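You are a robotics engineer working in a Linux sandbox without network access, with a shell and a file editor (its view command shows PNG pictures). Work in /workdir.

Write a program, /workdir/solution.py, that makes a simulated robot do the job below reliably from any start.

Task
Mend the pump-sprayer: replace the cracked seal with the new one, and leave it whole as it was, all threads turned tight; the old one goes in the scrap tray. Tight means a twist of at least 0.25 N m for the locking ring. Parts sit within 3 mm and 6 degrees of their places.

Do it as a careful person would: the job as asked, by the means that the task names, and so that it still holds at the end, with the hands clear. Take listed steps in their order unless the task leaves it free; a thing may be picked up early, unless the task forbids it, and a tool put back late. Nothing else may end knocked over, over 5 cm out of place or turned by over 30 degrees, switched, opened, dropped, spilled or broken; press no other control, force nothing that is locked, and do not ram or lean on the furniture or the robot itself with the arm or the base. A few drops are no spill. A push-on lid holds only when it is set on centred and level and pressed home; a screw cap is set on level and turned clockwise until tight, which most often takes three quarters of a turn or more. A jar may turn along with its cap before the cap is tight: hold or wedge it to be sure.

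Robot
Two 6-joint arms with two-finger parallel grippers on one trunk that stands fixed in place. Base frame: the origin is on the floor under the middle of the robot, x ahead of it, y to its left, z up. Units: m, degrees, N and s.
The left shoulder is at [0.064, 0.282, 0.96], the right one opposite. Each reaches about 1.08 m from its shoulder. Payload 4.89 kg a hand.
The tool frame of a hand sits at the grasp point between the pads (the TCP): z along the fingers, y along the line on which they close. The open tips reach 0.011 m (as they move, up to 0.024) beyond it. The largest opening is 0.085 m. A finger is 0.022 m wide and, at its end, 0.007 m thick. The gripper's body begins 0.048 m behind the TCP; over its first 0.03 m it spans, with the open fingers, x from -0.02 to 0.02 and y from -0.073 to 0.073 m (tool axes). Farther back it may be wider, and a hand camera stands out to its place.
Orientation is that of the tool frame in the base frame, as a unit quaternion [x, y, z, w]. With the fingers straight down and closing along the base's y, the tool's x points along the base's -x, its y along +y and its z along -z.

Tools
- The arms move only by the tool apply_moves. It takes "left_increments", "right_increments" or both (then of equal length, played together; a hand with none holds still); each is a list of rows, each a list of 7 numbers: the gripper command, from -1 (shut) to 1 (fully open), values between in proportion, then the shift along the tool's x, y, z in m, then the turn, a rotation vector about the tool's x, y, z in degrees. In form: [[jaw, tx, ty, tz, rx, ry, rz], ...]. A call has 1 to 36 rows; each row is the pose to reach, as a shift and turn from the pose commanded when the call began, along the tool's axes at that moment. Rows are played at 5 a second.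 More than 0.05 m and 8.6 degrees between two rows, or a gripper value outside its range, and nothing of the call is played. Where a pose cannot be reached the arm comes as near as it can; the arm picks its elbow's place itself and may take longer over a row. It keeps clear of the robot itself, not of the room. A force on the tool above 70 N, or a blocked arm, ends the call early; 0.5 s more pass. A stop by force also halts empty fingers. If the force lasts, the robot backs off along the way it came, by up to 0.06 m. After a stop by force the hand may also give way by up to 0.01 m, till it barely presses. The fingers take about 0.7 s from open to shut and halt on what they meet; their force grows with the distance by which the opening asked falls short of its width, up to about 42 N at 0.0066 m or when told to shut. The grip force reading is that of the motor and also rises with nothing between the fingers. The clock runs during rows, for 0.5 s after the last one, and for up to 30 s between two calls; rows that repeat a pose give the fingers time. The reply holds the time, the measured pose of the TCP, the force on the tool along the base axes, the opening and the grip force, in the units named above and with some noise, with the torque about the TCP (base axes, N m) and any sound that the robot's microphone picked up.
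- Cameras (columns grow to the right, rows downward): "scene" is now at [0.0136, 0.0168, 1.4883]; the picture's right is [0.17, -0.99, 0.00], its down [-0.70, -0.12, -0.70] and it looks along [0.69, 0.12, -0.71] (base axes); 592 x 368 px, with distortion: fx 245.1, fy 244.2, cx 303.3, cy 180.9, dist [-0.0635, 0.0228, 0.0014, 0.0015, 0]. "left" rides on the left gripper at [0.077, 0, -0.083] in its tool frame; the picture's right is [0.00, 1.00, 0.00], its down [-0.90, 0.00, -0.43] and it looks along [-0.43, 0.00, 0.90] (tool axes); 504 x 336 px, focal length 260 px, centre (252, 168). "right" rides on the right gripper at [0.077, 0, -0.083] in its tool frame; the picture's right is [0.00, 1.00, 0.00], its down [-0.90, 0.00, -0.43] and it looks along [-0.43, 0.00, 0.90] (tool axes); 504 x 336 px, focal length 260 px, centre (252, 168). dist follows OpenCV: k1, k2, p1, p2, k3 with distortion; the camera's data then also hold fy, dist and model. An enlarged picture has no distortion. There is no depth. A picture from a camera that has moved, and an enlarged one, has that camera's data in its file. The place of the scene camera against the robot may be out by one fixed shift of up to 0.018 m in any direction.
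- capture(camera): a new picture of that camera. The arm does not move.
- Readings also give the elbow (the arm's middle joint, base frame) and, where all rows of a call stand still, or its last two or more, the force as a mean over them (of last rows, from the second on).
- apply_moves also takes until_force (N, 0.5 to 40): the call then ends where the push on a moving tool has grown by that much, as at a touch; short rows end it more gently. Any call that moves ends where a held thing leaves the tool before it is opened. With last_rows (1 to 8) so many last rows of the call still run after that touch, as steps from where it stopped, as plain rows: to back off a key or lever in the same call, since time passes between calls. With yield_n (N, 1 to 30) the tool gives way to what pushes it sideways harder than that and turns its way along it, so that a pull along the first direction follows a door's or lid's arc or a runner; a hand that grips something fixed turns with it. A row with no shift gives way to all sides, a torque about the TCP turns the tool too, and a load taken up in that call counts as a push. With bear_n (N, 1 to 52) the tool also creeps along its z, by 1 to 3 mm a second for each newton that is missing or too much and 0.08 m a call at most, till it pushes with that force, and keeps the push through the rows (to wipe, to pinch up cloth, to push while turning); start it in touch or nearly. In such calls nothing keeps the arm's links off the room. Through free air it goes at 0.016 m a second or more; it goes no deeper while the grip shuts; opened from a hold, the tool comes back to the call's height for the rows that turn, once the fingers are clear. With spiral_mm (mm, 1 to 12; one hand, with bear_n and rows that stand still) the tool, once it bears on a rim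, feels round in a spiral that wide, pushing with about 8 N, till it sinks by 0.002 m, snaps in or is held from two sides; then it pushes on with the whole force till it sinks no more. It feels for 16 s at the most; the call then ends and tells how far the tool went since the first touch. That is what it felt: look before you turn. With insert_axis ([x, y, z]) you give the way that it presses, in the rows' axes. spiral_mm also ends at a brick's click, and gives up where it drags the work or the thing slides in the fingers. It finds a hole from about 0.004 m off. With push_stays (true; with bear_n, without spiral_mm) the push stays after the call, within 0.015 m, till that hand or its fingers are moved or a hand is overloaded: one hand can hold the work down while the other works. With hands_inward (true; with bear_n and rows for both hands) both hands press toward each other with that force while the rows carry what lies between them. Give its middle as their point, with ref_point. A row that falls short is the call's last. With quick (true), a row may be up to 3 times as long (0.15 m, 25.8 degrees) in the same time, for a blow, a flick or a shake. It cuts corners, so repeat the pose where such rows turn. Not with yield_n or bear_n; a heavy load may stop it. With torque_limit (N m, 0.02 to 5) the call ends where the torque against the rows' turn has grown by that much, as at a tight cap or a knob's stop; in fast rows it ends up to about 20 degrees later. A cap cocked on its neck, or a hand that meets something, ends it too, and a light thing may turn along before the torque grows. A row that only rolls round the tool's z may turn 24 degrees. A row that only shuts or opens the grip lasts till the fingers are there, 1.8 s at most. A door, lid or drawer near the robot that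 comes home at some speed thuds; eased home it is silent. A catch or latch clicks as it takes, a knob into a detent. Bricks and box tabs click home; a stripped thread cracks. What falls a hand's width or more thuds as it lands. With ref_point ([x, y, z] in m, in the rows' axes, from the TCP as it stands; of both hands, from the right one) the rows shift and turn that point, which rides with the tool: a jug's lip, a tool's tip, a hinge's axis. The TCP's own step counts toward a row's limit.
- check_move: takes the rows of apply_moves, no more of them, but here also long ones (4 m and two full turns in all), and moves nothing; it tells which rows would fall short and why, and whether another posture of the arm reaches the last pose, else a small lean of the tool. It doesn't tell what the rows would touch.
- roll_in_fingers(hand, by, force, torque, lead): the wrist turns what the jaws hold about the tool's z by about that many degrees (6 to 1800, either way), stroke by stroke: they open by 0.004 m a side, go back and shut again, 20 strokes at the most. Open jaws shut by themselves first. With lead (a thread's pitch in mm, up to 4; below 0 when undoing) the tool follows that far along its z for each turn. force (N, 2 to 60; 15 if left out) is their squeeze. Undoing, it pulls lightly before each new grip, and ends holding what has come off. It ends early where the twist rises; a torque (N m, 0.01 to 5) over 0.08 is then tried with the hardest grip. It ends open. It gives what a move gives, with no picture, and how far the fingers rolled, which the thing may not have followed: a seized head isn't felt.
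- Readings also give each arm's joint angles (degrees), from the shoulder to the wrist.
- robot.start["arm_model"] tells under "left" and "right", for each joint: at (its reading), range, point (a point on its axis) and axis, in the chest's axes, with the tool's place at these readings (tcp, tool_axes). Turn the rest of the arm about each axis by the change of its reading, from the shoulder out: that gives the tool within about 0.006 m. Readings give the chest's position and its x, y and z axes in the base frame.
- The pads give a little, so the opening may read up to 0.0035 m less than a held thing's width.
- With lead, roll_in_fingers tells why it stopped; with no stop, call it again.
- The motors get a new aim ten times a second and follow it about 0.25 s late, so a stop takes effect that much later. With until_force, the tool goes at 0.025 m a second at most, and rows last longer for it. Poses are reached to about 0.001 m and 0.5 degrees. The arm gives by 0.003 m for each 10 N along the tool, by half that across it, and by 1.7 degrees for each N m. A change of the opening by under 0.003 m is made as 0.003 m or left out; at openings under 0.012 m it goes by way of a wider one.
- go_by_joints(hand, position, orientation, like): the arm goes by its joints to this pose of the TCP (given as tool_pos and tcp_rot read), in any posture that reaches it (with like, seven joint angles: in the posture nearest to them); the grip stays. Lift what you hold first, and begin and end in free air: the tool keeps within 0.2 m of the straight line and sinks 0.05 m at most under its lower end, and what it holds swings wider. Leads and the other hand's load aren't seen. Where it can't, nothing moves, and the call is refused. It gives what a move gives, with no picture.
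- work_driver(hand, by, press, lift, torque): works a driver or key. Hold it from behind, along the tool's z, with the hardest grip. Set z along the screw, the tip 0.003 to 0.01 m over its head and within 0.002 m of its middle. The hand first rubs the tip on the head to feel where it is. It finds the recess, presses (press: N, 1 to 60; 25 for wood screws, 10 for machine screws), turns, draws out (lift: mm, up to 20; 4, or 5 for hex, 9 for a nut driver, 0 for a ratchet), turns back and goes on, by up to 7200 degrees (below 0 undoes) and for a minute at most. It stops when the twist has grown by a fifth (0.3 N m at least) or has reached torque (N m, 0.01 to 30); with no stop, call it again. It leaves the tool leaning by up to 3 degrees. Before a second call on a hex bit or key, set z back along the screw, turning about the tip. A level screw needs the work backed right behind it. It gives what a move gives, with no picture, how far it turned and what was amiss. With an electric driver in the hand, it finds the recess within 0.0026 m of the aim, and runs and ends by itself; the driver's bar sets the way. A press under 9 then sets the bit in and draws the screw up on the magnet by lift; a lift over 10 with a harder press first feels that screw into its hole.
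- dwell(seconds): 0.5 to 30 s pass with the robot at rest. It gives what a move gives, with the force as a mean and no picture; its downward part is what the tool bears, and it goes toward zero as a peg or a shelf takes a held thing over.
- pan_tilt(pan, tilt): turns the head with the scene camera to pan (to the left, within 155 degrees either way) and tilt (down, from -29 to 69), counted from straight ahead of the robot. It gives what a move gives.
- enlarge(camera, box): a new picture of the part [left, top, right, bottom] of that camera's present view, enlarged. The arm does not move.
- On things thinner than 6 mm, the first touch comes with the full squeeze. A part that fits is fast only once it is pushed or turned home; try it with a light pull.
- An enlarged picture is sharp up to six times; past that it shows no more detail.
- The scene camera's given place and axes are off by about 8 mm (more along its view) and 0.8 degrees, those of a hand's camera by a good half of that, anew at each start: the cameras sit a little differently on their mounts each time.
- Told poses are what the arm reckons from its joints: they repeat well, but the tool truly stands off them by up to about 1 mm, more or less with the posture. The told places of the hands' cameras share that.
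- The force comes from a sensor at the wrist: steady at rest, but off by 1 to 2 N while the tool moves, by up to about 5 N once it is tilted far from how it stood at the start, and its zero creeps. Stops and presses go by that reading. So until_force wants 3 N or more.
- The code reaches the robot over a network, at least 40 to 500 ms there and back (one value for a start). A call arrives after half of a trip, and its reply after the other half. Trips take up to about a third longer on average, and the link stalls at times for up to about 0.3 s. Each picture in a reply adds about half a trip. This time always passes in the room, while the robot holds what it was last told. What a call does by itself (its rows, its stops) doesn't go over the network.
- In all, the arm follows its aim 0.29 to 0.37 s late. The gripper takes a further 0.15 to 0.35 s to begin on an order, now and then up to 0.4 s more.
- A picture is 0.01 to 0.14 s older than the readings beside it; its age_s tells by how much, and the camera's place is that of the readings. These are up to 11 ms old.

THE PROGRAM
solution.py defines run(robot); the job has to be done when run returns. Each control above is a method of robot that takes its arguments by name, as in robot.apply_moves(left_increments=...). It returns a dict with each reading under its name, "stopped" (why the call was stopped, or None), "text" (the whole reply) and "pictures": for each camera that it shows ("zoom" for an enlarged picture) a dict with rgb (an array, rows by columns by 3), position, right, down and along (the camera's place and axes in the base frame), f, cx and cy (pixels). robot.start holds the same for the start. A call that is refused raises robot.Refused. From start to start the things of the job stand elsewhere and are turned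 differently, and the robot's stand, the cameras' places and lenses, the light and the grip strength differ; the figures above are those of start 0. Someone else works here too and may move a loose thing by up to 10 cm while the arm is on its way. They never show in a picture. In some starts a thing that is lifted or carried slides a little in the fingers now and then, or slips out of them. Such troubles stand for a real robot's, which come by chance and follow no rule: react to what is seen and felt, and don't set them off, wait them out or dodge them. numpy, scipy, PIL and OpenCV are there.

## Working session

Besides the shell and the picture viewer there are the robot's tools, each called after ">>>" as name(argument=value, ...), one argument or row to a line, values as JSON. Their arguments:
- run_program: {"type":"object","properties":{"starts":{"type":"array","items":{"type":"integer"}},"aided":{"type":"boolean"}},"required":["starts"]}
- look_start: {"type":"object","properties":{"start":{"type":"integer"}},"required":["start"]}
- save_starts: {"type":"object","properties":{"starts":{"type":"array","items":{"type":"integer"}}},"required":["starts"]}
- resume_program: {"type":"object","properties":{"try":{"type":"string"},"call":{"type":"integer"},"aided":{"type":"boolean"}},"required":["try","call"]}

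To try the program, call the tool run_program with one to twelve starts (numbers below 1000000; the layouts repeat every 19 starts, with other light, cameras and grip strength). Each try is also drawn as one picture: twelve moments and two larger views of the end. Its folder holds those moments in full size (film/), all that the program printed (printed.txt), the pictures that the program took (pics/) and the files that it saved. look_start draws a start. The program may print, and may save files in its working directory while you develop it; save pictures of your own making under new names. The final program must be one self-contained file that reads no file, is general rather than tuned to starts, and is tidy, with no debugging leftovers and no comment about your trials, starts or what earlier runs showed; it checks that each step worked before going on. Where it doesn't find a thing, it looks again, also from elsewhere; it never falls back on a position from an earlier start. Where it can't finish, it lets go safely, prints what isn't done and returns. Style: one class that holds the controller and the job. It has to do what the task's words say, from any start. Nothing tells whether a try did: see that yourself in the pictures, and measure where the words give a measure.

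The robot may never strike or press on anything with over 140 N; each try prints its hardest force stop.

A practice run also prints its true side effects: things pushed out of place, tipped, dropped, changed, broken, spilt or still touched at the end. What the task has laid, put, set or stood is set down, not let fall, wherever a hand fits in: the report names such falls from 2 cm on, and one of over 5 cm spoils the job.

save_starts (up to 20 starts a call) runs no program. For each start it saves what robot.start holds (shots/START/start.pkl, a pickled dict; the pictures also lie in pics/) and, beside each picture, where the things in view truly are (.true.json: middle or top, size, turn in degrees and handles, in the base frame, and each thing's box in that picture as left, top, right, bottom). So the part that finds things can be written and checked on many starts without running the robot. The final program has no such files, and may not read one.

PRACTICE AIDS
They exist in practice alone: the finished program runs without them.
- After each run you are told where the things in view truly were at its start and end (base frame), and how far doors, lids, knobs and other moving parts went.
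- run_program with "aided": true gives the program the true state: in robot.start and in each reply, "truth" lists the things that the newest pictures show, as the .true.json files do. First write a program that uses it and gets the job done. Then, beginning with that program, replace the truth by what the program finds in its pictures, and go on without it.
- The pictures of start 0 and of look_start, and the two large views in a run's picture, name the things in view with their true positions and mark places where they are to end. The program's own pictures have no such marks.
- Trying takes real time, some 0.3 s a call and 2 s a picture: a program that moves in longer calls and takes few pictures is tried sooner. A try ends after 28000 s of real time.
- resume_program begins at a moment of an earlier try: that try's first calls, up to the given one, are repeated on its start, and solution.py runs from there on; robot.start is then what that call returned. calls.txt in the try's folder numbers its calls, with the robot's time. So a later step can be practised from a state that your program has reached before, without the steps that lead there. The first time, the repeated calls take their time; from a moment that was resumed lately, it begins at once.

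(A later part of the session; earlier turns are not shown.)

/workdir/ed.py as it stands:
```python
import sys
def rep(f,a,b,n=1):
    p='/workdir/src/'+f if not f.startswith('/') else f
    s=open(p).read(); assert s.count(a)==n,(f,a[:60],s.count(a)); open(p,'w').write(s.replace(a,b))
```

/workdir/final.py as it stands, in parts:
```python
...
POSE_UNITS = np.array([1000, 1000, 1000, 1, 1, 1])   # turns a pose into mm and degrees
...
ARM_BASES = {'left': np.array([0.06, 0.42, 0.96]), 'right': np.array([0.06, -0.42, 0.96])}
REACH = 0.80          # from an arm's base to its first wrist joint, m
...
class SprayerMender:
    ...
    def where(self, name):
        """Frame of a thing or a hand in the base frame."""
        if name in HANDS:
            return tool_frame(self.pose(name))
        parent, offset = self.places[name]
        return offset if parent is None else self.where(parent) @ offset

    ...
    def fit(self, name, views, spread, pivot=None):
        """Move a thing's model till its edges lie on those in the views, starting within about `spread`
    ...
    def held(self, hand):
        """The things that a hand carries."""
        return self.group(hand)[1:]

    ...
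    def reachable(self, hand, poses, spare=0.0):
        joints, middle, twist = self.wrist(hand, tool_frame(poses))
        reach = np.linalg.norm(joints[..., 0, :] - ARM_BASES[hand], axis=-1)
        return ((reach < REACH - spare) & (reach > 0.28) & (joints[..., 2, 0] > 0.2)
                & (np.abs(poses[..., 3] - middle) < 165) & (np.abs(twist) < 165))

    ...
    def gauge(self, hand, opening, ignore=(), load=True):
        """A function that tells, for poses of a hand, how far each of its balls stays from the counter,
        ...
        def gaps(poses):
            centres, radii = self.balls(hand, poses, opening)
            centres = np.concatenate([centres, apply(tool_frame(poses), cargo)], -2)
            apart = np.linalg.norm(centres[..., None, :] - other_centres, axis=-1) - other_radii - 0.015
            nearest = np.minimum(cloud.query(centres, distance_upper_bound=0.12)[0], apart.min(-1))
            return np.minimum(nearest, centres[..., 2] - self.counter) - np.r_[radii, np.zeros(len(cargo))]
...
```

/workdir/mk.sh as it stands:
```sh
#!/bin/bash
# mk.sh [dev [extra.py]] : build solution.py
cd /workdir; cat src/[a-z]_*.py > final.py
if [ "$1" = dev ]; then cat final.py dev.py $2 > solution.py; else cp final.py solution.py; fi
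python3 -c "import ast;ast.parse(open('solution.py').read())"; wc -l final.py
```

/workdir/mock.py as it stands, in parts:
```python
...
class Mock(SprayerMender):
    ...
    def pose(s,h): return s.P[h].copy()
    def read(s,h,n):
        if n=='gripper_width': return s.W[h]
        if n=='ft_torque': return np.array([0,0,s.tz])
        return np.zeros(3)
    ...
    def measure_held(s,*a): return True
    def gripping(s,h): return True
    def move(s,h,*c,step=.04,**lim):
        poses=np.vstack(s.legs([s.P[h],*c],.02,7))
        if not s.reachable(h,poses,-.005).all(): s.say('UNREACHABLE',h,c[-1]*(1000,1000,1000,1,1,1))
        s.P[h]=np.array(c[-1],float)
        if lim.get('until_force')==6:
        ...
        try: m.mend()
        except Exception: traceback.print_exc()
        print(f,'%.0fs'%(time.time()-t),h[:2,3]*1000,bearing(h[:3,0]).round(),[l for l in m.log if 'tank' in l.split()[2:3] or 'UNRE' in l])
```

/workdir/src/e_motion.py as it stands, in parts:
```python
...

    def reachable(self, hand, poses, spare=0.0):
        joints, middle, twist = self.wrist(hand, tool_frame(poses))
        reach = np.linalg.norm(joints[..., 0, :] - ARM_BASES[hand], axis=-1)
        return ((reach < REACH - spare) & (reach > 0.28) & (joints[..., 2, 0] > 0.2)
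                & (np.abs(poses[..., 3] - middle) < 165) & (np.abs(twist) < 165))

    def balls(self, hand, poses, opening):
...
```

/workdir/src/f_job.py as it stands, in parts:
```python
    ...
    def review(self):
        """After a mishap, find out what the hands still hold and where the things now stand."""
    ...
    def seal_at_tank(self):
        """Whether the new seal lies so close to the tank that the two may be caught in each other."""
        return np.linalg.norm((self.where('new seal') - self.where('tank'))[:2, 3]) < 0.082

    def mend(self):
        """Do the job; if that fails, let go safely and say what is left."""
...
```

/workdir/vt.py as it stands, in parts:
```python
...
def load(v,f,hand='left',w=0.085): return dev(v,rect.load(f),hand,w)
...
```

```bash
cd /workdir && ls runs/03[47]*/state_0*_make_room.pkl | head -18 | xargs -n 9 -P 2 timeout 550 python3 mock.py 2>&1 | cut -c1-150
```

```text
Traceback (most recent call last):
  File "/workdir/mock.py", line 60, in <module>
    try: m.mend()
         ~~~~~~^^
  File "/workdir/final.py", line 1467, in mend
    self.review()
    ~~~~~~~~~~~^^
  File "/workdir/final.py", line 986, in review
    else self.locate(name, views)):
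         ~~~~~~~~~~~^^^^^^^^^^^^^
  File "/workdir/final.py", line 974, in locate
    return (self.measure(name, views, least=0.4) and (name != 'tank' or self.steadying or self.orient(views))
                                                                                          ~~~~~~~~~~~^^^^^^^
  File "/workdir/final.py", line 504, in orient
    visible = self.visible(view, points.reshape(-1, 3)).reshape(180, -1)
              ~~~~~~~~~~~~^^^^^^^^^^^^^^^^^^^^^^^^^^^^^
  File "/workdir/final.py", line 329, in visible
    pixels = self.project(view, points)
  File "/workdir/final.py", line 295, in project
    local = apply(np.linalg.inv(self.camera(view)), points)
                                ~~~~~~~~~~~^^^^^^
  File "/workdir/final.py", line 291, in camera
    return view['told'] @ self.mounts[view['hand']]
           ~~~~^^^^^^^^
TypeError: 'NoneType' object is not subscriptable
Traceback (most recent call last):
  File "/workdir/mock.py", line 60, in <module>
    try: m.mend()
         ~~~~~~^^
  File "/workdir/final.py", line 1473, in mend
    self.transfer(*steps[0])
    ~~~~~~~~~~~~~^^^^^^^^^^^
  File "/workdir/final.py", line 1214, in transfer
    hand = hand if hand in HANDS else self.take(name)
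                                      ~~~~~~~~~^^^^^^
  File "/workdir/final.py", line 1089, in take
    if not (self.draw_barrel(rise) if (name, site) == ('barrel', 'tank') else self.lift(hand, UP * rise)):
            ~~~~~~~~~~~~~~~~^^^^^^
  File "/workdir/final.py", line 1114, in draw_barrel
    self.fit('barrel', [view], (0.001, 0.001, 0, 0.3, 0, 0), self.where('left'))
    ~~~~~~~~^^^^^^^^^^^^^^^^^^^^^^^^^^^^^^^^^^^^^^^^^^^^^^^^^^^^^^^^^^^^^^^^^^^^
  File "/workdir/final.py", line 408, in fit
    zip(*[self.edge_evidence(view, names, about, reach) for view in views]))
          ~~~~~~~~~~~~~~~~~~^^^^^^^^^^^^^^^^^^^^^^^^^^^
  File "/workdir/final.py", line 369, in edge_evidence
    points, along, colours = self.outline(view, names)
                             ~~~~~~~~~~~~^^^^^^^^^^^^^
  File "/workdir/final.py", line 346, in outline
    eye = apply(np.linalg.inv(where), self.camera(view)[None, :3, 3])[0]
                                      ~~~~~~~~~~~^^^^^^
  File "/workdir/final.py", line 291, in camera
    return view['told'] @ self.mounts[view['hand']]
           ~~~~^^^^^^^^
TypeError: 'NoneType' object is not subscriptable
Traceback (most recent call last):
  File "/workdir/mock.py", line 60, in <module>
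    try: m.mend()
         ~~~~~~^^
  File "/workdir/final.py", line 1473, in mend
    self.transfer(*steps[0])
    ~~~~~~~~~~~~~^^^^^^^^^^^
  File "/workdir/final.py", line 1214, in transfer
    hand = hand if hand in HANDS else self.take(name)
                                      ~~~~~~~~~^^^^^^
  File "/workdir/final.py", line 1089, in take
    if not (self.draw_barrel(rise) if (name, site) == ('barrel', 'tank') else self.lift(hand, UP * rise)):
            ~~~~~~~~~~~~~~~~^^^^^^
  File "/workdir/final.py", line 1114, in draw_barrel
    self.fit('barrel', [view], (0.001, 0.001, 0, 0.3, 0, 0), self.where('left'))
    ~~~~~~~~^^^^^^^^^^^^^^^^^^^^^^^^^^^^^^^^^^^^^^^^^^^^^^^^^^^^^^^^^^^^^^^^^^^^
  File "/workdir/final.py", line 408, in fit
    zip(*[self.edge_evidence(view, names, about, reach) for view in views]))
          ~~~~~~~~~~~~~~~~~~^^^^^^^^^^^^^^^^^^^^^^^^^^^
  File "/workdir/final.py", line 369, in edge_evidence
    points, along, colours = self.outline(view, names)
                             ~~~~~~~~~~~~^^^^^^^^^^^^^
  File "/workdir/final.py", line 346, in outline
    eye = apply(np.linalg.inv(where), self.camera(view)[None, :3, 3])[0]
                                      ~~~~~~~~~~~^^^^^^
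  File "/workdir/final.py", line 291, in camera
    return view['told'] @ self.mounts[view['hand']]
           ~~~~^^^^^^^^
TypeError: 'NoneType' object is not subscriptable
Traceback (most recent call last):
  File "/workdir/mock.py", line 60, in <module>
    try: m.mend()
         ~~~~~~^^
  File "/workdir/final.py", line 1473, in mend
    self.transfer(*steps[0])
    ~~~~~~~~~~~~~^^^^^^^^^^^
  File "/workdir/final.py", line 1214, in transfer
    hand = hand if hand in HANDS else self.take(name)
                                      ~~~~~~~~~^^^^^^
  File "/workdir/final.py", line 1089, in take
    if not (self.draw_barrel(rise) if (name, site) == ('barrel', 'tank') else self.lift(hand, UP * rise)):
            ~~~~~~~~~~~~~~~~^^^^^^
  File "/workdir/final.py", line 1114, in draw_barrel
    self.fit('barrel', [view], (0.001, 0.001, 0, 0.3, 0, 0), self.where('left'))
    ~~~~~~~~^^^^^^^^^^^^^^^^^^^^^^^^^^^^^^^^^^^^^^^^^^^^^^^^^^^^^^^^^^^^^^^^^^^^
  File "/workdir/final.py", line 408, in fit
    zip(*[self.edge_evidence(view, names, about, reach) for view in views]))
          ~~~~~~~~~~~~~~~~~~^^^^^^^^^^^^^^^^^^^^^^^^^^^
  File "/workdir/final.py", line 369, in edge_evidence
    points, along, colours = self.outline(view, names)
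                             ~~~~~~~~~~~~^^^^^^^^^^^^^
  File "/workdir/final.py", line 346, in outline
    eye = apply(np.linalg.inv(where), self.camera(view)[None, :3, 3])[0]
                                      ~~~~~~~~~~~^^^^^^
  File "/workdir/final.py", line 291, in camera
    return view['told'] @ self.mounts[view['hand']]
           ~~~~^^^^^^^^
TypeError: 'NoneType' object is not subscriptable
Traceback (most recent call last):
  File "/workdir/mock.py", line 60, in <module>
    try: m.mend()
         ~~~~~~^^
  File "/workdir/final.py", line 1473, in mend
    self.transfer(*steps[0])
    ~~~~~~~~~~~~~^^^^^^^^^^^
  File "/workdir/final.py", line 1214, in transfer
    hand = hand if hand in HANDS else self.take(name)
                                      ~~~~~~~~~^^^^^^
  File "/workdir/final.py", line 1089, in take
    if not (self.draw_barrel(rise) if (name, site) == ('barrel', 'tank') else self.lift(hand, UP * rise)):
            ~~~~~~~~~~~~~~~~^^^^^^
  File "/workdir/final.py", line 1114, in draw_barrel
    self.fit('barrel', [view], (0.001, 0.001, 0, 0.3, 0, 0), self.where('left'))
    ~~~~~~~~^^^^^^^^^^^^^^^^^^^^^^^^^^^^^^^^^^^^^^^^^^^^^^^^^^^^^^^^^^^^^^^^^^^^
  File "/workdir/final.py", line 408, in fit
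    zip(*[self.edge_evidence(view, names, about, reach) for view in views]))
          ~~~~~~~~~~~~~~~~~~^^^^^^^^^^^^^^^^^^^^^^^^^^^
  File "/workdir/final.py", line 369, in edge_evidence
    points, along, colours = self.outline(view, names)
                             ~~~~~~~~~~~~^^^^^^^^^^^^^
  File "/workdir/final.py", line 346, in outline
    eye = apply(np.linalg.inv(where), self.camera(view)[None, :3, 3])[0]
                                      ~~~~~~~~~~~^^^^^^
  File "/workdir/final.py", line 291, in camera
    return view['told'] @ self.mounts[view['hand']]
           ~~~~^^^^^^^^
TypeError: 'NoneType' object is not subscriptable
Traceback (most recent call last):
  File "/workdir/mock.py", line 60, in <module>
    try: m.mend()
         ~~~~~~^^
  File "/workdir/final.py", line 1467, in mend
    self.review()
    ~~~~~~~~~~~^^
  File "/workdir/final.py", line 986, in review
    else self.locate(name, views)):
         ~~~~~~~~~~~^^^^^^^^^^^^^
  File "/workdir/final.py", line 974, in locate
    return (self.measure(name, views, least=0.4) and (name != 'tank' or self.steadying or self.orient(views))
                                                                                          ~~~~~~~~~~~^^^^^^^
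  File "/workdir/final.py", line 504, in orient
    visible = self.visible(view, points.reshape(-1, 3)).reshape(180, -1)
              ~~~~~~~~~~~~^^^^^^^^^^^^^^^^^^^^^^^^^^^^^
  File "/workdir/final.py", line 329, in visible
    pixels = self.project(view, points)
  File "/workdir/final.py", line 295, in project
    local = apply(np.linalg.inv(self.camera(view)), points)
                                ~~~~~~~~~~~^^^^^^
  File "/workdir/final.py", line 291, in camera
    return view['told'] @ self.mounts[view['hand']]
           ~~~~^^^^^^^^
TypeError: 'NoneType' object is not subscriptable
Traceback (most recent call last):
  File "/workdir/mock.py", line 60, in <module>
    try: m.mend()
         ~~~~~~^^
  File "/workdir/final.py", line 1473, in mend
    self.transfer(*steps[0])
    ~~~~~~~~~~~~~^^^^^^^^^^^
  File "/workdir/final.py", line 1214, in transfer
    hand = hand if hand in HANDS else self.take(name)
                                      ~~~~~~~~~^^^^^^
  File "/workdir/final.py", line 1089, in take
    if not (self.draw_barrel(rise) if (name, site) == ('barrel', 'tank') else self.lift(hand, UP * rise)):
            ~~~~~~~~~~~~~~~~^^^^^^
  File "/workdir/final.py", line 1114, in draw_barrel
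    self.fit('barrel', [view], (0.001, 0.001, 0, 0.3, 0, 0), self.where('left'))
    ~~~~~~~~^^^^^^^^^^^^^^^^^^^^^^^^^^^^^^^^^^^^^^^^^^^^^^^^^^^^^^^^^^^^^^^^^^^^
  File "/workdir/final.py", line 408, in fit
    zip(*[self.edge_evidence(view, names, about, reach) for view in views]))
          ~~~~~~~~~~~~~~~~~~^^^^^^^^^^^^^^^^^^^^^^^^^^^
  File "/workdir/final.py", line 369, in edge_evidence
    points, along, colours = self.outline(view, names)
                             ~~~~~~~~~~~~^^^^^^^^^^^^^
  File "/workdir/final.py", line 346, in outline
    eye = apply(np.linalg.inv(where), self.camera(view)[None, :3, 3])[0]
                                      ~~~~~~~~~~~^^^^^^
  File "/workdir/final.py", line 291, in camera
    return view['told'] @ self.mounts[view['hand']]
           ~~~~^^^^^^^^
TypeError: 'NoneType' object is not subscriptable
Traceback (most recent call last):
  File "/workdir/mock.py", line 60, in <module>
    try: m.mend()
         ~~~~~~^^
  File "/workdir/final.py", line 1473, in mend
    self.transfer(*steps[0])
    ~~~~~~~~~~~~~^^^^^^^^^^^
  File "/workdir/final.py", line 1214, in transfer
    hand = hand if hand in HANDS else self.take(name)
                                      ~~~~~~~~~^^^^^^
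  File "/workdir/final.py", line 1089, in take
    if not (self.draw_barrel(rise) if (name, site) == ('barrel', 'tank') else self.lift(hand, UP * rise)):
            ~~~~~~~~~~~~~~~~^^^^^^
  File "/workdir/final.py", line 1114, in draw_barrel
    self.fit('barrel', [view], (0.001, 0.001, 0, 0.3, 0, 0), self.where('left'))
    ~~~~~~~~^^^^^^^^^^^^^^^^^^^^^^^^^^^^^^^^^^^^^^^^^^^^^^^^^^^^^^^^^^^^^^^^^^^^
  File "/workdir/final.py", line 408, in fit
    zip(*[self.edge_evidence(view, names, about, reach) for view in views]))
          ~~~~~~~~~~~~~~~~~~^^^^^^^^^^^^^^^^^^^^^^^^^^^
  File "/workdir/final.py", line 369, in edge_evidence
    points, along, colours = self.outline(view, names)
                             ~~~~~~~~~~~~^^^^^^^^^^^^^
  File "/workdir/final.py", line 346, in outline
    eye = apply(np.linalg.inv(where), self.camera(view)[None, :3, 3])[0]
                                      ~~~~~~~~~~~^^^^^^
  File "/workdir/final.py", line 291, in camera
    return view['told'] @ self.mounts[view['hand']]
           ~~~~^^^^^^^^
TypeError: 'NoneType' object is not subscriptable
Traceback (most recent call last):
  File "/workdir/mock.py", line 60, in <module>
    try: m.mend()
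         ~~~~~~^^
  File "/workdir/final.py", line 1473, in mend
    self.transfer(*steps[0])
    ~~~~~~~~~~~~~^^^^^^^^^^^
  File "/workdir/final.py", line 1214, in transfer
    hand = hand if hand in HANDS else self.take(name)
                                      ~~~~~~~~~^^^^^^
  File "/workdir/final.py", line 1089, in take
    if not (self.draw_barrel(rise) if (name, site) == ('barrel', 'tank') else self.lift(hand, UP * rise)):
            ~~~~~~~~~~~~~~~~^^^^^^
  File "/workdir/final.py", line 1114, in draw_barrel
    self.fit('barrel', [view], (0.001, 0.001, 0, 0.3, 0, 0), self.where('left'))
    ~~~~~~~~^^^^^^^^^^^^^^^^^^^^^^^^^^^^^^^^^^^^^^^^^^^^^^^^^^^^^^^^^^^^^^^^^^^^
  File "/workdir/final.py", line 408, in fit
    zip(*[self.edge_evidence(view, names, about, reach) for view in views]))
          ~~~~~~~~~~~~~~~~~~^^^^^^^^^^^^^^^^^^^^^^^^^^^
  File "/workdir/final.py", line 369, in edge_evidence
    points, along, colours = self.outline(view, names)
                             ~~~~~~~~~~~~^^^^^^^^^^^^^
  File "/workdir/final.py", line 346, in outline
    eye = apply(np.linalg.inv(where), self.camera(view)[None, :3, 3])[0]
                                      ~~~~~~~~~~~^^^^^^
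  File "/workdir/final.py", line 291, in camera
    return view['told'] @ self.mounts[view['hand']]
           ~~~~^^^^^^^^
TypeError: 'NoneType' object is not subscriptable
Traceback (most recent call last):
  File "/workdir/mock.py", line 60, in <module>
    try: m.mend()
         ~~~~~~^^
  File "/workdir/final.py", line 1473, in mend
    self.transfer(*steps[0])
    ~~~~~~~~~~~~~^^^^^^^^^^^
  File "/workdir/final.py", line 1214, in transfer
    hand = hand if hand in HANDS else self.take(name)
                                      ~~~~~~~~~^^^^^^
  File "/workdir/final.py", line 1089, in take
    if not (self.draw_barrel(rise) if (name, site) == ('barrel', 'tank') else self.lift(hand, UP * rise)):
            ~~~~~~~~~~~~~~~~^^^^^^
  File "/workdir/final.py", line 1114, in draw_barrel
    self.fit('barrel', [view], (0.001, 0.001, 0, 0.3, 0, 0), self.where('left'))
    ~~~~~~~~^^^^^^^^^^^^^^^^^^^^^^^^^^^^^^^^^^^^^^^^^^^^^^^^^^^^^^^^^^^^^^^^^^^^
  File "/workdir/final.py", line 408, in fit
    zip(*[self.edge_evidence(view, names, about, reach) for view in views]))
          ~~~~~~~~~~~~~~~~~~^^^^^^^^^^^^^^^^^^^^^^^^^^^
  File "/workdir/final.py", line 369, in edge_evidence
    points, along, colours = self.outline(view, names)
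                             ~~~~~~~~~~~~^^^^^^^^^^^^^
  File "/workdir/final.py", line 346, in outline
    eye = apply(np.linalg.inv(where), self.camera(view)[None, :3, 3])[0]
                                      ~~~~~~~~~~~^^^^^^
  File "/workdir/final.py", line 291, in camera
    return view['told'] @ self.mounts[view['hand']]
           ~~~~^^^^^^^^
TypeError: 'NoneType' object is not subscriptable
Traceback (most recent call last):
  File "/workdir/mock.py", line 60, in <module>
    try: m.mend()
         ~~~~~~^^
  File "/workdir/final.py", line 1473, in mend
    self.transfer(*steps[0])
    ~~~~~~~~~~~~~^^^^^^^^^^^
  File "/workdir/final.py", line 1214, in transfer
    hand = hand if hand in HANDS else self.take(name)
                                      ~~~~~~~~~^^^^^^
  File "/workdir/final.py", line 1089, in take
    if not (self.draw_barrel(rise) if (name, site) == ('barrel', 'tank') else self.lift(hand, UP * rise)):
            ~~~~~~~~~~~~~~~~^^^^^^
  File "/workdir/final.py", line 1114, in draw_barrel
    self.fit('barrel', [view], (0.001, 0.001, 0, 0.3, 0, 0), self.where('left'))
    ~~~~~~~~^^^^^^^^^^^^^^^^^^^^^^^^^^^^^^^^^^^^^^^^^^^^^^^^^^^^^^^^^^^^^^^^^^^^
  File "/workdir/final.py", line 408, in fit
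    zip(*[self.edge_evidence(view, names, about, reach) for view in views]))
          ~~~~~~~~~~~~~~~~~~^^^^^^^^^^^^^^^^^^^^^^^^^^^
  File "/workdir/final.py", line 369, in edge_evidence
    points, along, colours = self.outline(view, names)
                             ~~~~~~~~~~~~^^^^^^^^^^^^^
  File "/workdir/final.py", line 346, in outline
    eye = apply(np.linalg.inv(where), self.camera(view)[None, :3, 3])[0]
                                      ~~~~~~~~~~~^^^^^^
  File "/workdir/final.py", line 291, in camera
    return view['told'] @ self.mounts[view['hand']]
           ~~~~^^^^^^^^
TypeError: 'NoneType' object is not subscriptable
Traceback (most recent call last):
  File "/workdir/mock.py", line 60, in <module>
    try: m.mend()
         ~~~~~~^^
  File "/workdir/final.py", line 1467, in mend
    self.review()
    ~~~~~~~~~~~^^
  File "/workdir/final.py", line 986, in review
    else self.locate(name, views)):
         ~~~~~~~~~~~^^^^^^^^^^^^^
  File "/workdir/final.py", line 974, in locate
    return (self.measure(name, views, least=0.4) and (name != 'tank' or self.steadying or self.orient(views))
                                                                                          ~~~~~~~~~~~^^^^^^^
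  File "/workdir/final.py", line 504, in orient
    visible = self.visible(view, points.reshape(-1, 3)).reshape(180, -1)
              ~~~~~~~~~~~~^^^^^^^^^^^^^^^^^^^^^^^^^^^^^
  File "/workdir/final.py", line 329, in visible
    pixels = self.project(view, points)
  File "/workdir/final.py", line 295, in project
    local = apply(np.linalg.inv(self.camera(view)), points)
                                ~~~~~~~~~~~^^^^^^
  File "/workdir/final.py", line 291, in camera
    return view['told'] @ self.mounts[view['hand']]
           ~~~~^^^^^^^^
TypeError: 'NoneType' object is not subscriptable
Traceback (most recent call last):
  File "/workdir/mock.py", line 60, in <module>
    try: m.mend()
         ~~~~~~^^
  File "/workdir/final.py", line 1473, in mend
    self.transfer(*steps[0])
    ~~~~~~~~~~~~~^^^^^^^^^^^
  File "/workdir/final.py", line 1214, in transfer
    hand = hand if hand in HANDS else self.take(name)
                                      ~~~~~~~~~^^^^^^
  File "/workdir/final.py", line 1089, in take
    if not (self.draw_barrel(rise) if (name, site) == ('barrel', 'tank') else self.lift(hand, UP * rise)):
            ~~~~~~~~~~~~~~~~^^^^^^
  File "/workdir/final.py", line 1114, in draw_barrel
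    self.fit('barrel', [view], (0.001, 0.001, 0, 0.3, 0, 0), self.where('left'))
    ~~~~~~~~^^^^^^^^^^^^^^^^^^^^^^^^^^^^^^^^^^^^^^^^^^^^^^^^^^^^^^^^^^^^^^^^^^^^
  File "/workdir/final.py", line 408, in fit
    zip(*[self.edge_evidence(view, names, about, reach) for view in views]))
          ~~~~~~~~~~~~~~~~~~^^^^^^^^^^^^^^^^^^^^^^^^^^^
  File "/workdir/final.py", line 369, in edge_evidence
    points, along, colours = self.outline(view, names)
                             ~~~~~~~~~~~~^^^^^^^^^^^^^
  File "/workdir/final.py", line 346, in outline
    eye = apply(np.linalg.inv(where), self.camera(view)[None, :3, 3])[0]
                                      ~~~~~~~~~~~^^^^^^
  File "/workdir/final.py", line 291, in camera
    return view['told'] @ self.mounts[view['hand']]
           ~~~~^^^^^^^^
TypeError: 'NoneType' object is not subscriptable
Traceback (most recent call last):
  File "/workdir/mock.py", line 60, in <module>
    try: m.mend()
         ~~~~~~^^
  File "/workdir/final.py", line 1473, in mend
    self.transfer(*steps[0])
    ~~~~~~~~~~~~~^^^^^^^^^^^
  File "/workdir/final.py", line 1214, in transfer
    hand = hand if hand in HANDS else self.take(name)
                                      ~~~~~~~~~^^^^^^
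  File "/workdir/final.py", line 1089, in take
    if not (self.draw_barrel(rise) if (name, site) == ('barrel', 'tank') else self.lift(hand, UP * rise)):
            ~~~~~~~~~~~~~~~~^^^^^^
  File "/workdir/final.py", line 1114, in draw_barrel
    self.fit('barrel', [view], (0.001, 0.001, 0, 0.3, 0, 0), self.where('left'))
    ~~~~~~~~^^^^^^^^^^^^^^^^^^^^^^^^^^^^^^^^^^^^^^^^^^^^^^^^^^^^^^^^^^^^^^^^^^^^
  File "/workdir/final.py", line 408, in fit
    zip(*[self.edge_evidence(view, names, about, reach) for view in views]))
          ~~~~~~~~~~~~~~~~~~^^^^^^^^^^^^^^^^^^^^^^^^^^^
  File "/workdir/final.py", line 369, in edge_evidence
    points, along, colours = self.outline(view, names)
                             ~~~~~~~~~~~~^^^^^^^^^^^^^
  File "/workdir/final.py", line 346, in outline
    eye = apply(np.linalg.inv(where), self.camera(view)[None, :3, 3])[0]
                                      ~~~~~~~~~~~^^^^^^
  File "/workdir/final.py", line 291, in camera
    return view['told'] @ self.mounts[view['hand']]
           ~~~~^^^^^^^^
TypeError: 'NoneType' object is not subscriptable
Traceback (most recent call last):
  File "/workdir/mock.py", line 60, in <module>
    try: m.mend()
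         ~~~~~~^^
  File "/workdir/final.py", line 1473, in mend
    self.transfer(*steps[0])
    ~~~~~~~~~~~~~^^^^^^^^^^^
  File "/workdir/final.py", line 1214, in transfer
    hand = hand if hand in HANDS else self.take(name)
                                      ~~~~~~~~~^^^^^^
  File "/workdir/final.py", line 1089, in take
    if not (self.draw_barrel(rise) if (name, site) == ('barrel', 'tank') else self.lift(hand, UP * rise)):
            ~~~~~~~~~~~~~~~~^^^^^^
  File "/workdir/final.py", line 1114, in draw_barrel
    self.fit('barrel', [view], (0.001, 0.001, 0, 0.3, 0, 0), self.where('left'))
    ~~~~~~~~^^^^^^^^^^^^^^^^^^^^^^^^^^^^^^^^^^^^^^^^^^^^^^^^^^^^^^^^^^^^^^^^^^^^
  File "/workdir/final.py", line 408, in fit
    zip(*[self.edge_evidence(view, names, about, reach) for view in views]))
          ~~~~~~~~~~~~~~~~~~^^^^^^^^^^^^^^^^^^^^^^^^^^^
  File "/workdir/final.py", line 369, in edge_evidence
    points, along, colours = self.outline(view, names)
                             ~~~~~~~~~~~~^^^^^^^^^^^^^
  File "/workdir/final.py", line 346, in outline
    eye = apply(np.linalg.inv(where), self.camera(view)[None, :3, 3])[0]
                                      ~~~~~~~~~~~^^^^^^
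  File "/workdir/final.py", line 291, in camera
    return view['told'] @ self.mounts[view['hand']]
           ~~~~^^^^^^^^
TypeError: 'NoneType' object is not subscriptable
Traceback (most recent call last):
  File "/workdir/mock.py", line 60, in <module>
    try: m.mend()
         ~~~~~~^^
  File "/workdir/final.py", line 1473, in mend
    self.transfer(*steps[0])
    ~~~~~~~~~~~~~^^^^^^^^^^^
  File "/workdir/final.py", line 1214, in transfer
    hand = hand if hand in HANDS else self.take(name)
                                      ~~~~~~~~~^^^^^^
  File "/workdir/final.py", line 1089, in take
    if not (self.draw_barrel(rise) if (name, site) == ('barrel', 'tank') else self.lift(hand, UP * rise)):
            ~~~~~~~~~~~~~~~~^^^^^^
  File "/workdir/final.py", line 1114, in draw_barrel
    self.fit('barrel', [view], (0.001, 0.001, 0, 0.3, 0, 0), self.where('left'))
    ~~~~~~~~^^^^^^^^^^^^^^^^^^^^^^^^^^^^^^^^^^^^^^^^^^^^^^^^^^^^^^^^^^^^^^^^^^^^
  File "/workdir/final.py", line 408, in fit
    zip(*[self.edge_evidence(view, names, about, reach) for view in views]))
          ~~~~~~~~~~~~~~~~~~^^^^^^^^^^^^^^^^^^^^^^^^^^^
  File "/workdir/final.py", line 369, in edge_evidence
    points, along, colours = self.outline(view, names)
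                             ~~~~~~~~~~~~^^^^^^^^^^^^^
  File "/workdir/final.py", line 346, in outline
    eye = apply(np.linalg.inv(where), self.camera(view)[None, :3, 3])[0]
                                      ~~~~~~~~~~~^^^^^^
  File "/workdir/final.py", line 291, in camera
    return view['told'] @ self.mounts[view['hand']]
           ~~~~^^^^^^^^
TypeError: 'NoneType' object is not subscriptable
Traceback (most recent call last):
  File "/workdir/mock.py", line 60, in <module>
    try: m.mend()
         ~~~~~~^^
  File "/workdir/final.py", line 1473, in mend
    self.transfer(*steps[0])
    ~~~~~~~~~~~~~^^^^^^^^^^^
  File "/workdir/final.py", line 1214, in transfer
    hand = hand if hand in HANDS else self.take(name)
                                      ~~~~~~~~~^^^^^^
  File "/workdir/final.py", line 1089, in take
    if not (self.draw_barrel(rise) if (name, site) == ('barrel', 'tank') else self.lift(hand, UP * rise)):
            ~~~~~~~~~~~~~~~~^^^^^^
  File "/workdir/final.py", line 1114, in draw_barrel
    self.fit('barrel', [view], (0.001, 0.001, 0, 0.3, 0, 0), self.where('left'))
    ~~~~~~~~^^^^^^^^^^^^^^^^^^^^^^^^^^^^^^^^^^^^^^^^^^^^^^^^^^^^^^^^^^^^^^^^^^^^
  File "/workdir/final.py", line 408, in fit
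    zip(*[self.edge_evidence(view, names, about, reach) for view in views]))
          ~~~~~~~~~~~~~~~~~~^^^^^^^^^^^^^^^^^^^^^^^^^^^
  File "/workdir/final.py", line 369, in edge_evidence
    points, along, colours = self.outline(view, names)
                             ~~~~~~~~~~~~^^^^^^^^^^^^^
  File "/workdir/final.py", line 346, in outline
    eye = apply(np.linalg.inv(where), self.camera(view)[None, :3, 3])[0]
                                      ~~~~~~~~~~~^^^^^^
  File "/workdir/final.py", line 291, in camera
    return view['told'] @ self.mounts[view['hand']]
           ~~~~^^^^^^^^
TypeError: 'NoneType' object is not subscriptable
runs/034_start193/state_033_make_room.pkl 1s [619.5 -54.6] 15.0 ['grasp right tank [ 619.5  -54.6 1081.8  180.     0.     0. ]', 'release right tank N
runs/034_start204/state_046_make_room.pkl 1s [575.7 -10.4] -98.0 []
runs/034_start205/state_033_make_room.pkl 2s [687.   23.5] 10.0 ['grasp right tank [ 687.    23.5 1082.9  175.3    0.     0. ]', 'release right tank N
runs/034_start209/state_033_make_room.pkl 1s [624.8  57.9] -60.0 ['grasp right tank [ 624.8   57.9 1082.   180.1    0.    -0. ]', 'release right tank 
runs/034_start221/state_033_make_room.pkl 2s [775.9 -58.9] -98.0 ['grasp right tank [ 773.2  -59.2 1082.5  187.1   10.    -0. ]', 'release right tank 
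runs/034_start222/state_033_make_room.pkl 2s [ 815.2 -141.2] -28.0 ['grasp right tank [ 812.4 -141.3 1082.4  181.9   10.    -0. ]', 'release right tan
runs/034_start224/state_033_make_room.pkl 2s [687.1  23.4] 10.0 ['grasp right tank [ 687.1   23.4 1083.   175.3    0.     0. ]', 'release right tank N
runs/034_start227/state_033_make_room.pkl 1s [668.4 -14.4] -79.0 ['grasp right tank [ 668.4  -14.4 1081.6  175.9    0.     0. ]', 'release right tank 
runs/037_start228/state_033_make_room.pkl 1s [625.4  58.2] -60.0 ['grasp right tank [ 625.4   58.2 1081.6  180.1    0.    -0. ]', 'release right tank 
Traceback (most recent call last):
  File "/workdir/mock.py", line 60, in <module>
    try: m.mend()
         ~~~~~~^^
  File "/workdir/final.py", line 1473, in mend
    self.transfer(*steps[0])
    ~~~~~~~~~~~~~^^^^^^^^^^^
  File "/workdir/final.py", line 1214, in transfer
    hand = hand if hand in HANDS else self.take(name)
                                      ~~~~~~~~~^^^^^^
  File "/workdir/final.py", line 1089, in take
    if not (self.draw_barrel(rise) if (name, site) == ('barrel', 'tank') else self.lift(hand, UP * rise)):
            ~~~~~~~~~~~~~~~~^^^^^^
  File "/workdir/final.py", line 1114, in draw_barrel
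    self.fit('barrel', [view], (0.001, 0.001, 0, 0.3, 0, 0), self.where('left'))
    ~~~~~~~~^^^^^^^^^^^^^^^^^^^^^^^^^^^^^^^^^^^^^^^^^^^^^^^^^^^^^^^^^^^^^^^^^^^^
  File "/workdir/final.py", line 408, in fit
    zip(*[self.edge_evidence(view, names, about, reach) for view in views]))
          ~~~~~~~~~~~~~~~~~~^^^^^^^^^^^^^^^^^^^^^^^^^^^
  File "/workdir/final.py", line 369, in edge_evidence
    points, along, colours = self.outline(view, names)
                             ~~~~~~~~~~~~^^^^^^^^^^^^^
  File "/workdir/final.py", line 346, in outline
    eye = apply(np.linalg.inv(where), self.camera(view)[None, :3, 3])[0]
                                      ~~~~~~~~~~~^^^^^^
  File "/workdir/final.py", line 291, in camera
    return view['told'] @ self.mounts[view['hand']]
           ~~~~^^^^^^^^
TypeError: 'NoneType' object is not subscriptable
runs/037_start229/state_033_make_room.pkl 1s [678.1 -57.9] -69.0 ['grasp right tank [ 678.1  -57.9 1082.1  186.1    0.    -0. ]', 'release right tank 
runs/037_start230/state_033_make_room.pkl 1s [655.1   5. ] 0.0 ['grasp right tank [ 655.1    5.  1082.3  180.4    0.     0. ]', 'release right tank No
runs/037_start232/state_033_make_room.pkl 0s [728.4 -26.9] -23.0 ['grasp right tank [ 726.6  -29.  1081.3  232.    10.    -0. ]', 'release right tank 
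runs/037_start236/state_033_make_room.pkl 1s [598.9  29.7] -43.0 ['grasp right tank [ 598.9   29.7 1081.   182.     0.     0. ]', 'release right tank 
runs/037_start237/state_033_make_room.pkl 2s [ 688.7 -176.4] -31.0 ['grasp right tank [ 688.7 -176.4 1082.1  178.9    0.     0. ]', 'release right tan
runs/037_start238/state_033_make_room.pkl 1s [685.4  36. ] -41.0 ['grasp right tank [ 685.4   36.  1081.8  183.7    0.    -0. ]', 'release right tank 
runs/037_start239/state_033_make_room.pkl 2s [512.2 128.4] -47.0 ['grasp left tank [ 512.2  128.4 1082.7  252.8    0.    -0. ]', 'release left tank No
runs/037_start240/state_033_make_room.pkl 2s [776.6 -58.3] -95.0 ['grasp right tank [ 773.8  -58.1 1082.2  175.1   10.     0. ]', 'release right tank 
runs/037_start243/state_033_make_room.pkl 1s [687.   23.2] 10.0 ['grasp right tank [ 687.    23.2 1083.1  175.     0.     0. ]', 'release right tank N
```

```bash
cd /workdir && python3 - <<'E'
s=open('mock.py').read()
s=s.replace("    def gripping(s,h): return True\n","    def gripping(s,h): return True\n    def fit(s,*a,**k): return 1\n    def review(s): pass\n    def seal_at_tank(s): return False\n")
s=s.replace("traceback.print_exc()","print(traceback.format_exc()[-200:])")
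s=s.replace("[l for l in m.log if 'tank' in l.split()[2:3] or 'UNRE' in l])","[l[:22] for l in m.log if 'UNRE' in l or ('seal' in l and ('right' in l or not l.endswith('0. ]')))])")
open('mock.py','w').write(s)
E
ls runs/03[47]*/state_0*_make_room.pkl | head -18 | xargs -n 9 -P 2 timeout 550 python3 mock.py 2>&1 | grep -v "^The sprayer has" | cut -c1-130 | head -40
```

```text
runs/034_start193/state_033_make_room.pkl 4s [619.5 -54.6] 15.0 []
runs/034_start204/state_046_make_room.pkl 5s [575.7 -10.4] -98.0 []
runs/034_start205/state_033_make_room.pkl 4s [687.   23.5] 10.0 []
runs/034_start209/state_033_make_room.pkl 4s [624.8  57.9] -60.0 []
runs/034_start221/state_033_make_room.pkl 5s [775.9 -58.9] -98.0 []
Trying again: there is no clear way for the left hand.
/final.py", line 448, in excusing
    tip, half = self.fingertip(view['opening']), view['opening'] / 2
                               ~~~~^^^^^^^^^^^
TypeError: 'NoneType' object is not subscriptable

runs/034_start222/state_033_make_room.pkl 4s [ 815.2 -141.2] -28.0 []
runs/034_start224/state_033_make_room.pkl 4s [687.1  23.4] 10.0 []
runs/034_start227/state_033_make_room.pkl 4s [668.4 -14.4] -79.0 []
runs/037_start228/state_033_make_room.pkl 6s [625.4  58.2] -60.0 []
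runs/037_start229/state_033_make_room.pkl 4s [678.1 -57.9] -69.0 []
runs/037_start230/state_033_make_room.pkl 6s [655.1   5. ] 0.0 []
runs/037_start232/state_033_make_room.pkl 4s [728.4 -26.9] -23.0 []
runs/037_start236/state_033_make_room.pkl 3s [598.9  29.7] -43.0 []
runs/037_start237/state_033_make_room.pkl 4s [ 688.7 -176.4] -31.0 []
runs/037_start238/state_033_make_room.pkl 4s [685.4  36. ] -41.0 []
runs/037_start239/state_033_make_room.pkl 4s [512.2 128.4] -47.0 []
runs/037_start240/state_033_make_room.pkl 4s [776.6 -58.3] -95.0 []
runs/037_start243/state_033_make_room.pkl 6s [687.   23.2] 10.0 []
```

```bash
cd /workdir && cat > tmp/m1.py <<'E'
import sys; sys.path.insert(0,'.')
from mock import *
class M(Mock):
    def route(s,h,g):
        r=super().route(h,g)
        if r is None:
            st=s.pose(h); gaps=s.gauge(h,s.openings[h])
            print('NOROUTE',h,st*POSE_UNITS,g*POSE_UNITS,s.held(h),s.reachable(h,np.array([st,g])),gaps(np.array([st,g])).min(1), 'right',s.pose('right')*POSE_UNITS)
        return r
m=M(pickle.load(open('runs/034_start222/state_033_make_room.pkl','rb')),True)
try: m.mend()
except Exception: pass
for n in m.places: print(n,m.where(n)[:3,3]*1000)
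E
python3 tmp/m1.py 2>&1 | cut -c1-260 | head -40
```

```text
grasp right tank [ 812.4 -141.3 1082.4  181.9   10.    -0. ]
release right tank None [ 562.3  -84.4 1080.7  166.9   10.    -0. ]
grasp left plunger [ 565.   -85.  1115.9  181.9    0.    -0. ]
release left plunger block [ 582.8  130.  1009.9  180.     0.    -0. ]
grasp left ring [ 565.   -85.  1069.9   16.9    0.     0. ]
release left ring tank [ 565.   -85.  1073.   294.9    0.     0. ]
grasp left ring [ 565.   -85.  1073.     9.9    0.     0. ]
release left ring tank [ 565.   -85.  1076.1  287.9    0.     0. ]
grasp left ring [ 565.   -85.  1076.1   17.9    0.     0. ]
release left ring None [475.   80.  932.9 315.    0.    0. ]
grasp left barrel [ 565.   -85.  1097.9  301.9    0.     0. ]
release left barrel block [ 622.4  169.6 1027.9  240.     0.     0. ]
grasp left old seal [ 579.1  -92.5 1081.4  241.9    0.     0. ]
release left old seal tray [666.2  61.1 940.4 256.3   0.    0. ]
grasp left new seal [ 725.  -126.4  937.6  244.1    0.     0. ]
release left new seal tank [ 550.9  -77.5 1080.4  241.9    0.     0. ]
grasp left barrel [ 622.4  169.6 1028.9  240.     0.     0. ]
release left barrel tank [ 565.   -85.  1096.9  241.9    0.    -0. ]
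grasp left ring [475.   80.  933.9 225.    0.    0. ]
release left ring tank [ 565.   -85.  1076.9  226.9    0.    -0. ]
grasp left ring [ 565.   -85.  1076.9  286.9    0.     0. ]
release left ring tank [ 565.   -85.  1074.    26.9    0.     0. ]
grasp left ring [ 565.   -85.  1074.   281.9    0.     0. ]
release left ring tank [ 565.   -85.  1071.1   21.9    0.     0. ]
grasp left ring [ 565.   -85.  1071.1  276.9    0.     0. ]
release left ring tank [ 565.   -85.  1069.9  166.9    0.     0. ]
grasp left plunger [ 582.8  130.  1010.9  165.     0.     0. ]
release left plunger tank [ 565.   -85.  1114.9  166.9    0.     0. ]
NOROUTE left [ 565.   -85.  1159.9  166.9    0.     0. ] [ 565.   -85.  1149.9  316.9    0.     0. ] [] [ True False] [0. 0.] right [ 360. -420. 1300.  180.    0.    0.]
Trying again: there is no clear way for the left hand.
tank [565.  -85.  909.9]
old seal [650.7  64.9 912.9]
barrel [565.  -85.  982.9]
ring [ 565.   -85.  1045.9]
plunger [ 565.   -85.  1018.9]
block [602.6 149.8 910.2]
tray [650.7  64.9 910. ]
new seal [ 565.   -85.  1052.9]
```

```bash
cd /workdir && cat > tmp/p.py <<'E'
from ed import rep
rep('e_motion.py','''        reach = np.linalg.norm(joints[..., 0, :] - ARM_BASES[hand], axis=-1)
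        return ((reach < REACH - spare) & (reach > 0.28) & (joints[..., 2, 0] > 0.2)
                & (np.abs(poses[..., 3] - middle) < 165) & (np.abs(twist) < 165))
''','''        reach = np.linalg.norm(joints[..., 0, :] - ARM_BASES[hand], axis=-1)
        wound = np.maximum(np.abs(poses[..., 3] - middle), np.abs(twist))
        return (reach < REACH - spare) & (reach > 0.28) & (joints[..., 2, 0] > 0.2) & (wound < 165 - 200 * spare)
''')
rep('e_motion.py','''    def reachable(self, hand, poses, spare=0.0):
''','''    def reachable(self, hand, poses, spare=0.0):
        """Which poses an arm can reach, with some length and a matching turn of the wrist to spare."""
''')
E
PYTHONPATH=. python3 tmp/p.py && ./mk.sh dev && python3 mock.py runs/034_start222/state_033_make_room.pkl runs/034_start221/state_033_make_room.pkl | cut -c1-130
```

```text
1497 final.py
Trying again: there is no clear way for the left hand.
/final.py", line 448, in excusing
    tip, half = self.fingertip(view['opening']), view['opening'] / 2
                               ~~~~^^^^^^^^^^^
TypeError: 'NoneType' object is not subscriptable

runs/034_start222/state_033_make_room.pkl 4s [ 815.2 -141.2] -28.0 []
The sprayer has its new seal and is whole again; the old seal is in the tray.
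runs/034_start221/state_033_make_room.pkl 5s [775.9 -58.9] -98.0 []
```

>>> run_program(
  starts=[240,205,202,243,229,232],
  aided=true,
)

```text
start 240: the program ran to its end; ended at 1311 s after 464 calls; force stops 0; side effects: none; picture: runs/043_start240/film.png
truly, at the start (base frame, m): pump sprayer tank middle [0.776, -0.062, 0.985], turned -97.0 degrees; new seal middle [0.648, -0.076, 0.917], turned 110.0 degrees; pump barrel middle [0.777, -0.059, 1.036], turned -96.0 degrees; pump plunger middle [0.777, -0.059, 1.069], turned -97.0 degrees; locking ring middle [0.777, -0.059, 1.061], turned -97.0 degrees; scrap top [0.524, 0.033, 0.914], turned -48.0 degrees; parts block middle [0.568, 0.257, 0.935], turned -45.0 degrees; scrap tray middle [0.524, 0.033, 0.922], turned -48.0 degrees
truly, at the end (base frame, m): pump sprayer tank middle [0.777, -0.064, 0.985], turned -95.0 degrees; pump barrel middle [0.777, -0.06, 1.036], turned -53.0 degrees; pump plunger middle [0.778, -0.06, 1.069], turned -92.0 degrees; locking ring middle [0.777, -0.06, 1.061], turned -127.0 degrees; cracked seal middle [0.523, 0.03, 0.921], turned 71.0 degrees; scrap top [0.525, 0.03, 0.914], turned -49.0 degrees
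truly, parts that move: sink unit cupboard door turns from 0 (shut) to 94 (open) degrees: 0 at the start, 0 to 0 on the way, 0 at the end
Trying again: the old seal does not sit right.
Trying again: the old seal could not be gripped.
Trying again: the old seal could not be gripped.
The sprayer has its new seal and is whole again; the old seal is in the tray.

start 205: the program ran to its end; ended at 1887 s after 642 calls; force stops 0; side effects: none; picture: runs/043_start205/film.png
truly, at the start (base frame, m): pump sprayer tank middle [0.691, 0.024, 0.985], turned 10.0 degrees; new seal middle [0.703, -0.077, 0.917], turned 143.0 degrees; pump barrel middle [0.687, 0.023, 1.036], turned 10.0 degrees; pump plunger middle [0.687, 0.023, 1.069], turned 10.0 degrees; locking ring middle [0.687, 0.023, 1.061], turned 10.0 degrees; scrap top [0.448, 0.046, 0.914], turned -44.0 degrees; scrap tray middle [0.448, 0.046, 0.922], turned -44.0 degrees; parts block middle [0.568, 0.186, 0.935], turned -45.0 degrees
truly, at the end (base frame, m): pump sprayer tank middle [0.691, 0.025, 0.985], turned 11.0 degrees; pump barrel middle [0.687, 0.023, 1.036], turned -49.0 degrees; pump plunger middle [0.687, 0.023, 1.069], turned 28.0 degrees; locking ring middle [0.687, 0.024, 1.061], turned 123.0 degrees; cracked seal middle [0.447, 0.048, 0.921], turned -68.0 degrees; scrap top [0.447, 0.046, 0.914], turned -44.0 degrees
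truly, parts that move: sink unit cupboard door turns from 0 (shut) to 94 (open) degrees: 0 at the start, 0 to 0 on the way, 0 at the end
Trying again: the old seal does not sit right.
Trying again: the old seal does not go into its place.
Trying again: the old seal does not sit right.
Trying again: the new seal is not on the neck.
Trying again: the new seal is nowhere to be seen.
Trying again: the new seal is nowhere to be seen.
The sprayer has its new seal and is whole again; the old seal is in the tray.

start 202: the program ran to its end; ended at 903 s after 316 calls; force stops 0; side effects: none; picture: runs/043_start202/film.png
truly, at the start (base frame, m): pump sprayer tank middle [0.776, -0.062, 0.985], turned -97.0 degrees; new seal middle [0.648, -0.076, 0.917], turned 110.0 degrees; pump barrel middle [0.777, -0.059, 1.036], turned -96.0 degrees; pump plunger middle [0.777, -0.059, 1.069], turned -97.0 degrees; locking ring middle [0.777, -0.059, 1.061], turned -97.0 degrees; scrap top [0.524, 0.033, 0.914], turned -48.0 degrees; scrap tray middle [0.524, 0.033, 0.922], turned -48.0 degrees
truly, at the end (base frame, m): pump sprayer tank middle [0.778, -0.064, 0.985], turned -95.0 degrees; pump barrel middle [0.778, -0.06, 1.036], turned -65.0 degrees; pump plunger middle [0.779, -0.06, 1.069], turned -92.0 degrees; locking ring middle [0.778, -0.06, 1.061], turned -148.0 degrees; cracked seal middle [0.523, 0.03, 0.921], turned -112.0 degrees; scrap top [0.524, 0.033, 0.914], turned -48.0 degrees
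truly, parts that move: sink unit cupboard door turns from 0 (shut) to 94 (open) degrees: 0 at the start, 0 to 0 on the way, 0 at the end
The sprayer has its new seal and is whole again; the old seal is in the tray.

start 243: the program ran to its end; ended at 1365 s after 468 calls; force stops 0; side effects: ps seal on the floor; picture: runs/043_start243/film.png
truly, at the start (base frame, m): pump sprayer tank middle [0.691, 0.024, 0.985], turned 10.0 degrees; new seal middle [0.703, -0.077, 0.917], turned 143.0 degrees; pump barrel middle [0.687, 0.023, 1.036], turned 10.0 degrees; pump plunger middle [0.687, 0.023, 1.069], turned 10.0 degrees; locking ring middle [0.687, 0.023, 1.061], turned 10.0 degrees; scrap top [0.448, 0.046, 0.914], turned -44.0 degrees; parts block middle [0.568, 0.186, 0.935], turned -45.0 degrees; scrap tray middle [0.448, 0.046, 0.922], turned -44.0 degrees
truly, at the end (base frame, m): pump sprayer tank middle [0.653, 0.062, 0.985], turned -109.0 degrees; pump barrel middle [0.589, 0.207, 0.967], turned -179.0 degrees; pump plunger middle [0.55, 0.167, 0.964], turned -104.0 degrees; locking ring middle [0.76, 0.02, 0.925], turned 16.0 degrees; cracked seal middle [0.447, 0.045, 0.921], turned -76.0 degrees; scrap top [0.448, 0.046, 0.914], turned -44.0 degrees
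truly, parts that move: sink unit cupboard door turns from 0 (shut) to 94 (open) degrees: 0 at the start, 0 to 0 on the way, 0 at the end
Trying again: the old seal could not be gripped.
Trying again: the new seal is not on the neck.
Trying again: the new seal is nowhere to be seen.
Trying again: the new seal is nowhere to be seen.
Trying again: the new seal is nowhere to be seen.
Trying again: the new seal is nowhere to be seen.
Trying again: the new seal is nowhere to be seen.
Stopped: the new seal is nowhere to be seen. Not done: new seal to the tank, barrel to the tank, ring to the tank, plunger to the tank.

start 229: the program ran to its end; ended at 701 s after 251 calls; force stops 0; side effects: ps old seal was dropped, not set down; picture: runs/043_start229/film.png
truly, at the start (base frame, m): pump sprayer tank middle [0.679, -0.061, 0.985], turned -70.0 degrees; new seal middle [0.557, -0.116, 0.917], turned 121.0 degrees; pump barrel middle [0.678, -0.057, 1.036], turned -70.0 degrees; pump plunger middle [0.678, -0.057, 1.069], turned -70.0 degrees; locking ring middle [0.678, -0.057, 1.061], turned -70.0 degrees; scrap top [0.434, 0.041, 0.914], turned -69.0 degrees; parts block middle [0.532, 0.151, 0.935], turned -45.0 degrees; scrap tray middle [0.434, 0.041, 0.922], turned -69.0 degrees
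truly, at the end (base frame, m): pump sprayer tank middle [0.642, -0.013, 0.985], turned -71.0 degrees; new seal middle [0.557, -0.116, 0.917], turned 121.0 degrees; pump barrel middle [0.553, 0.172, 0.967], turned -135.0 degrees; pump plunger middle [0.514, 0.131, 0.964], turned -75.0 degrees; locking ring middle [0.476, -0.07, 0.925], turned 45.0 degrees; cracked seal middle [0.693, 0.207, 0.92], turned -59.0 degrees; scrap top [0.434, 0.041, 0.914], turned -69.0 degrees
truly, parts that move: sink unit cupboard door turns from 0 (shut) to 94 (open) degrees: 0 at the start, 0 to 0 on the way, 0 at the end
Trying again: the old seal does not sit right.
Trying again: the left hand cannot get at the old seal.
Trying again: the left hand cannot get at the old seal.
Trying again: the left hand cannot get at the old seal.
Trying again: the left hand cannot get at the old seal.
Trying again: the right hand cannot get at the old seal.
Stopped: the right hand cannot get at the old seal. Not done: old seal to the tray, new seal to the tank, barrel to the tank, ring to the tank, plunger to the tank.

start 232: the program ran to its end; ended at 854 s after 324 calls; force stops 0; side effects: none; picture: runs/043_start232/film.png
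truly, at the start (base frame, m): pump sprayer tank middle [0.731, -0.029, 0.985], turned -24.0 degrees; new seal middle [0.703, -0.101, 0.917], turned 157.0 degrees; pump barrel middle [0.728, -0.028, 1.036], turned -24.0 degrees; pump plunger middle [0.728, -0.028, 1.069], turned -24.0 degrees; locking ring middle [0.728, -0.028, 1.061], turned -24.0 degrees; scrap top [0.506, -0.071, 0.914], turned -48.0 degrees; parts block middle [0.532, 0.151, 0.935], turned -45.0 degrees; scrap tray middle [0.506, -0.071, 0.922], turned -48.0 degrees
truly, at the end (base frame, m): pump sprayer tank middle [0.735, -0.028, 0.985], turned -25.0 degrees; pump barrel middle [0.732, -0.027, 1.036], turned -45.0 degrees; pump plunger middle [0.732, -0.026, 1.069], turned -24.0 degrees; locking ring middle [0.731, -0.026, 1.061], turned 44.0 degrees; cracked seal middle [0.505, -0.072, 0.921], turned -65.0 degrees; scrap top [0.506, -0.071, 0.914], turned -48.0 degrees
truly, parts that move: sink unit cupboard door turns from 0 (shut) to 94 (open) degrees: 0 at the start, 0 to 0 on the way, 0 at the end
The sprayer has its new seal and is whole again; the old seal is in the tray.
```

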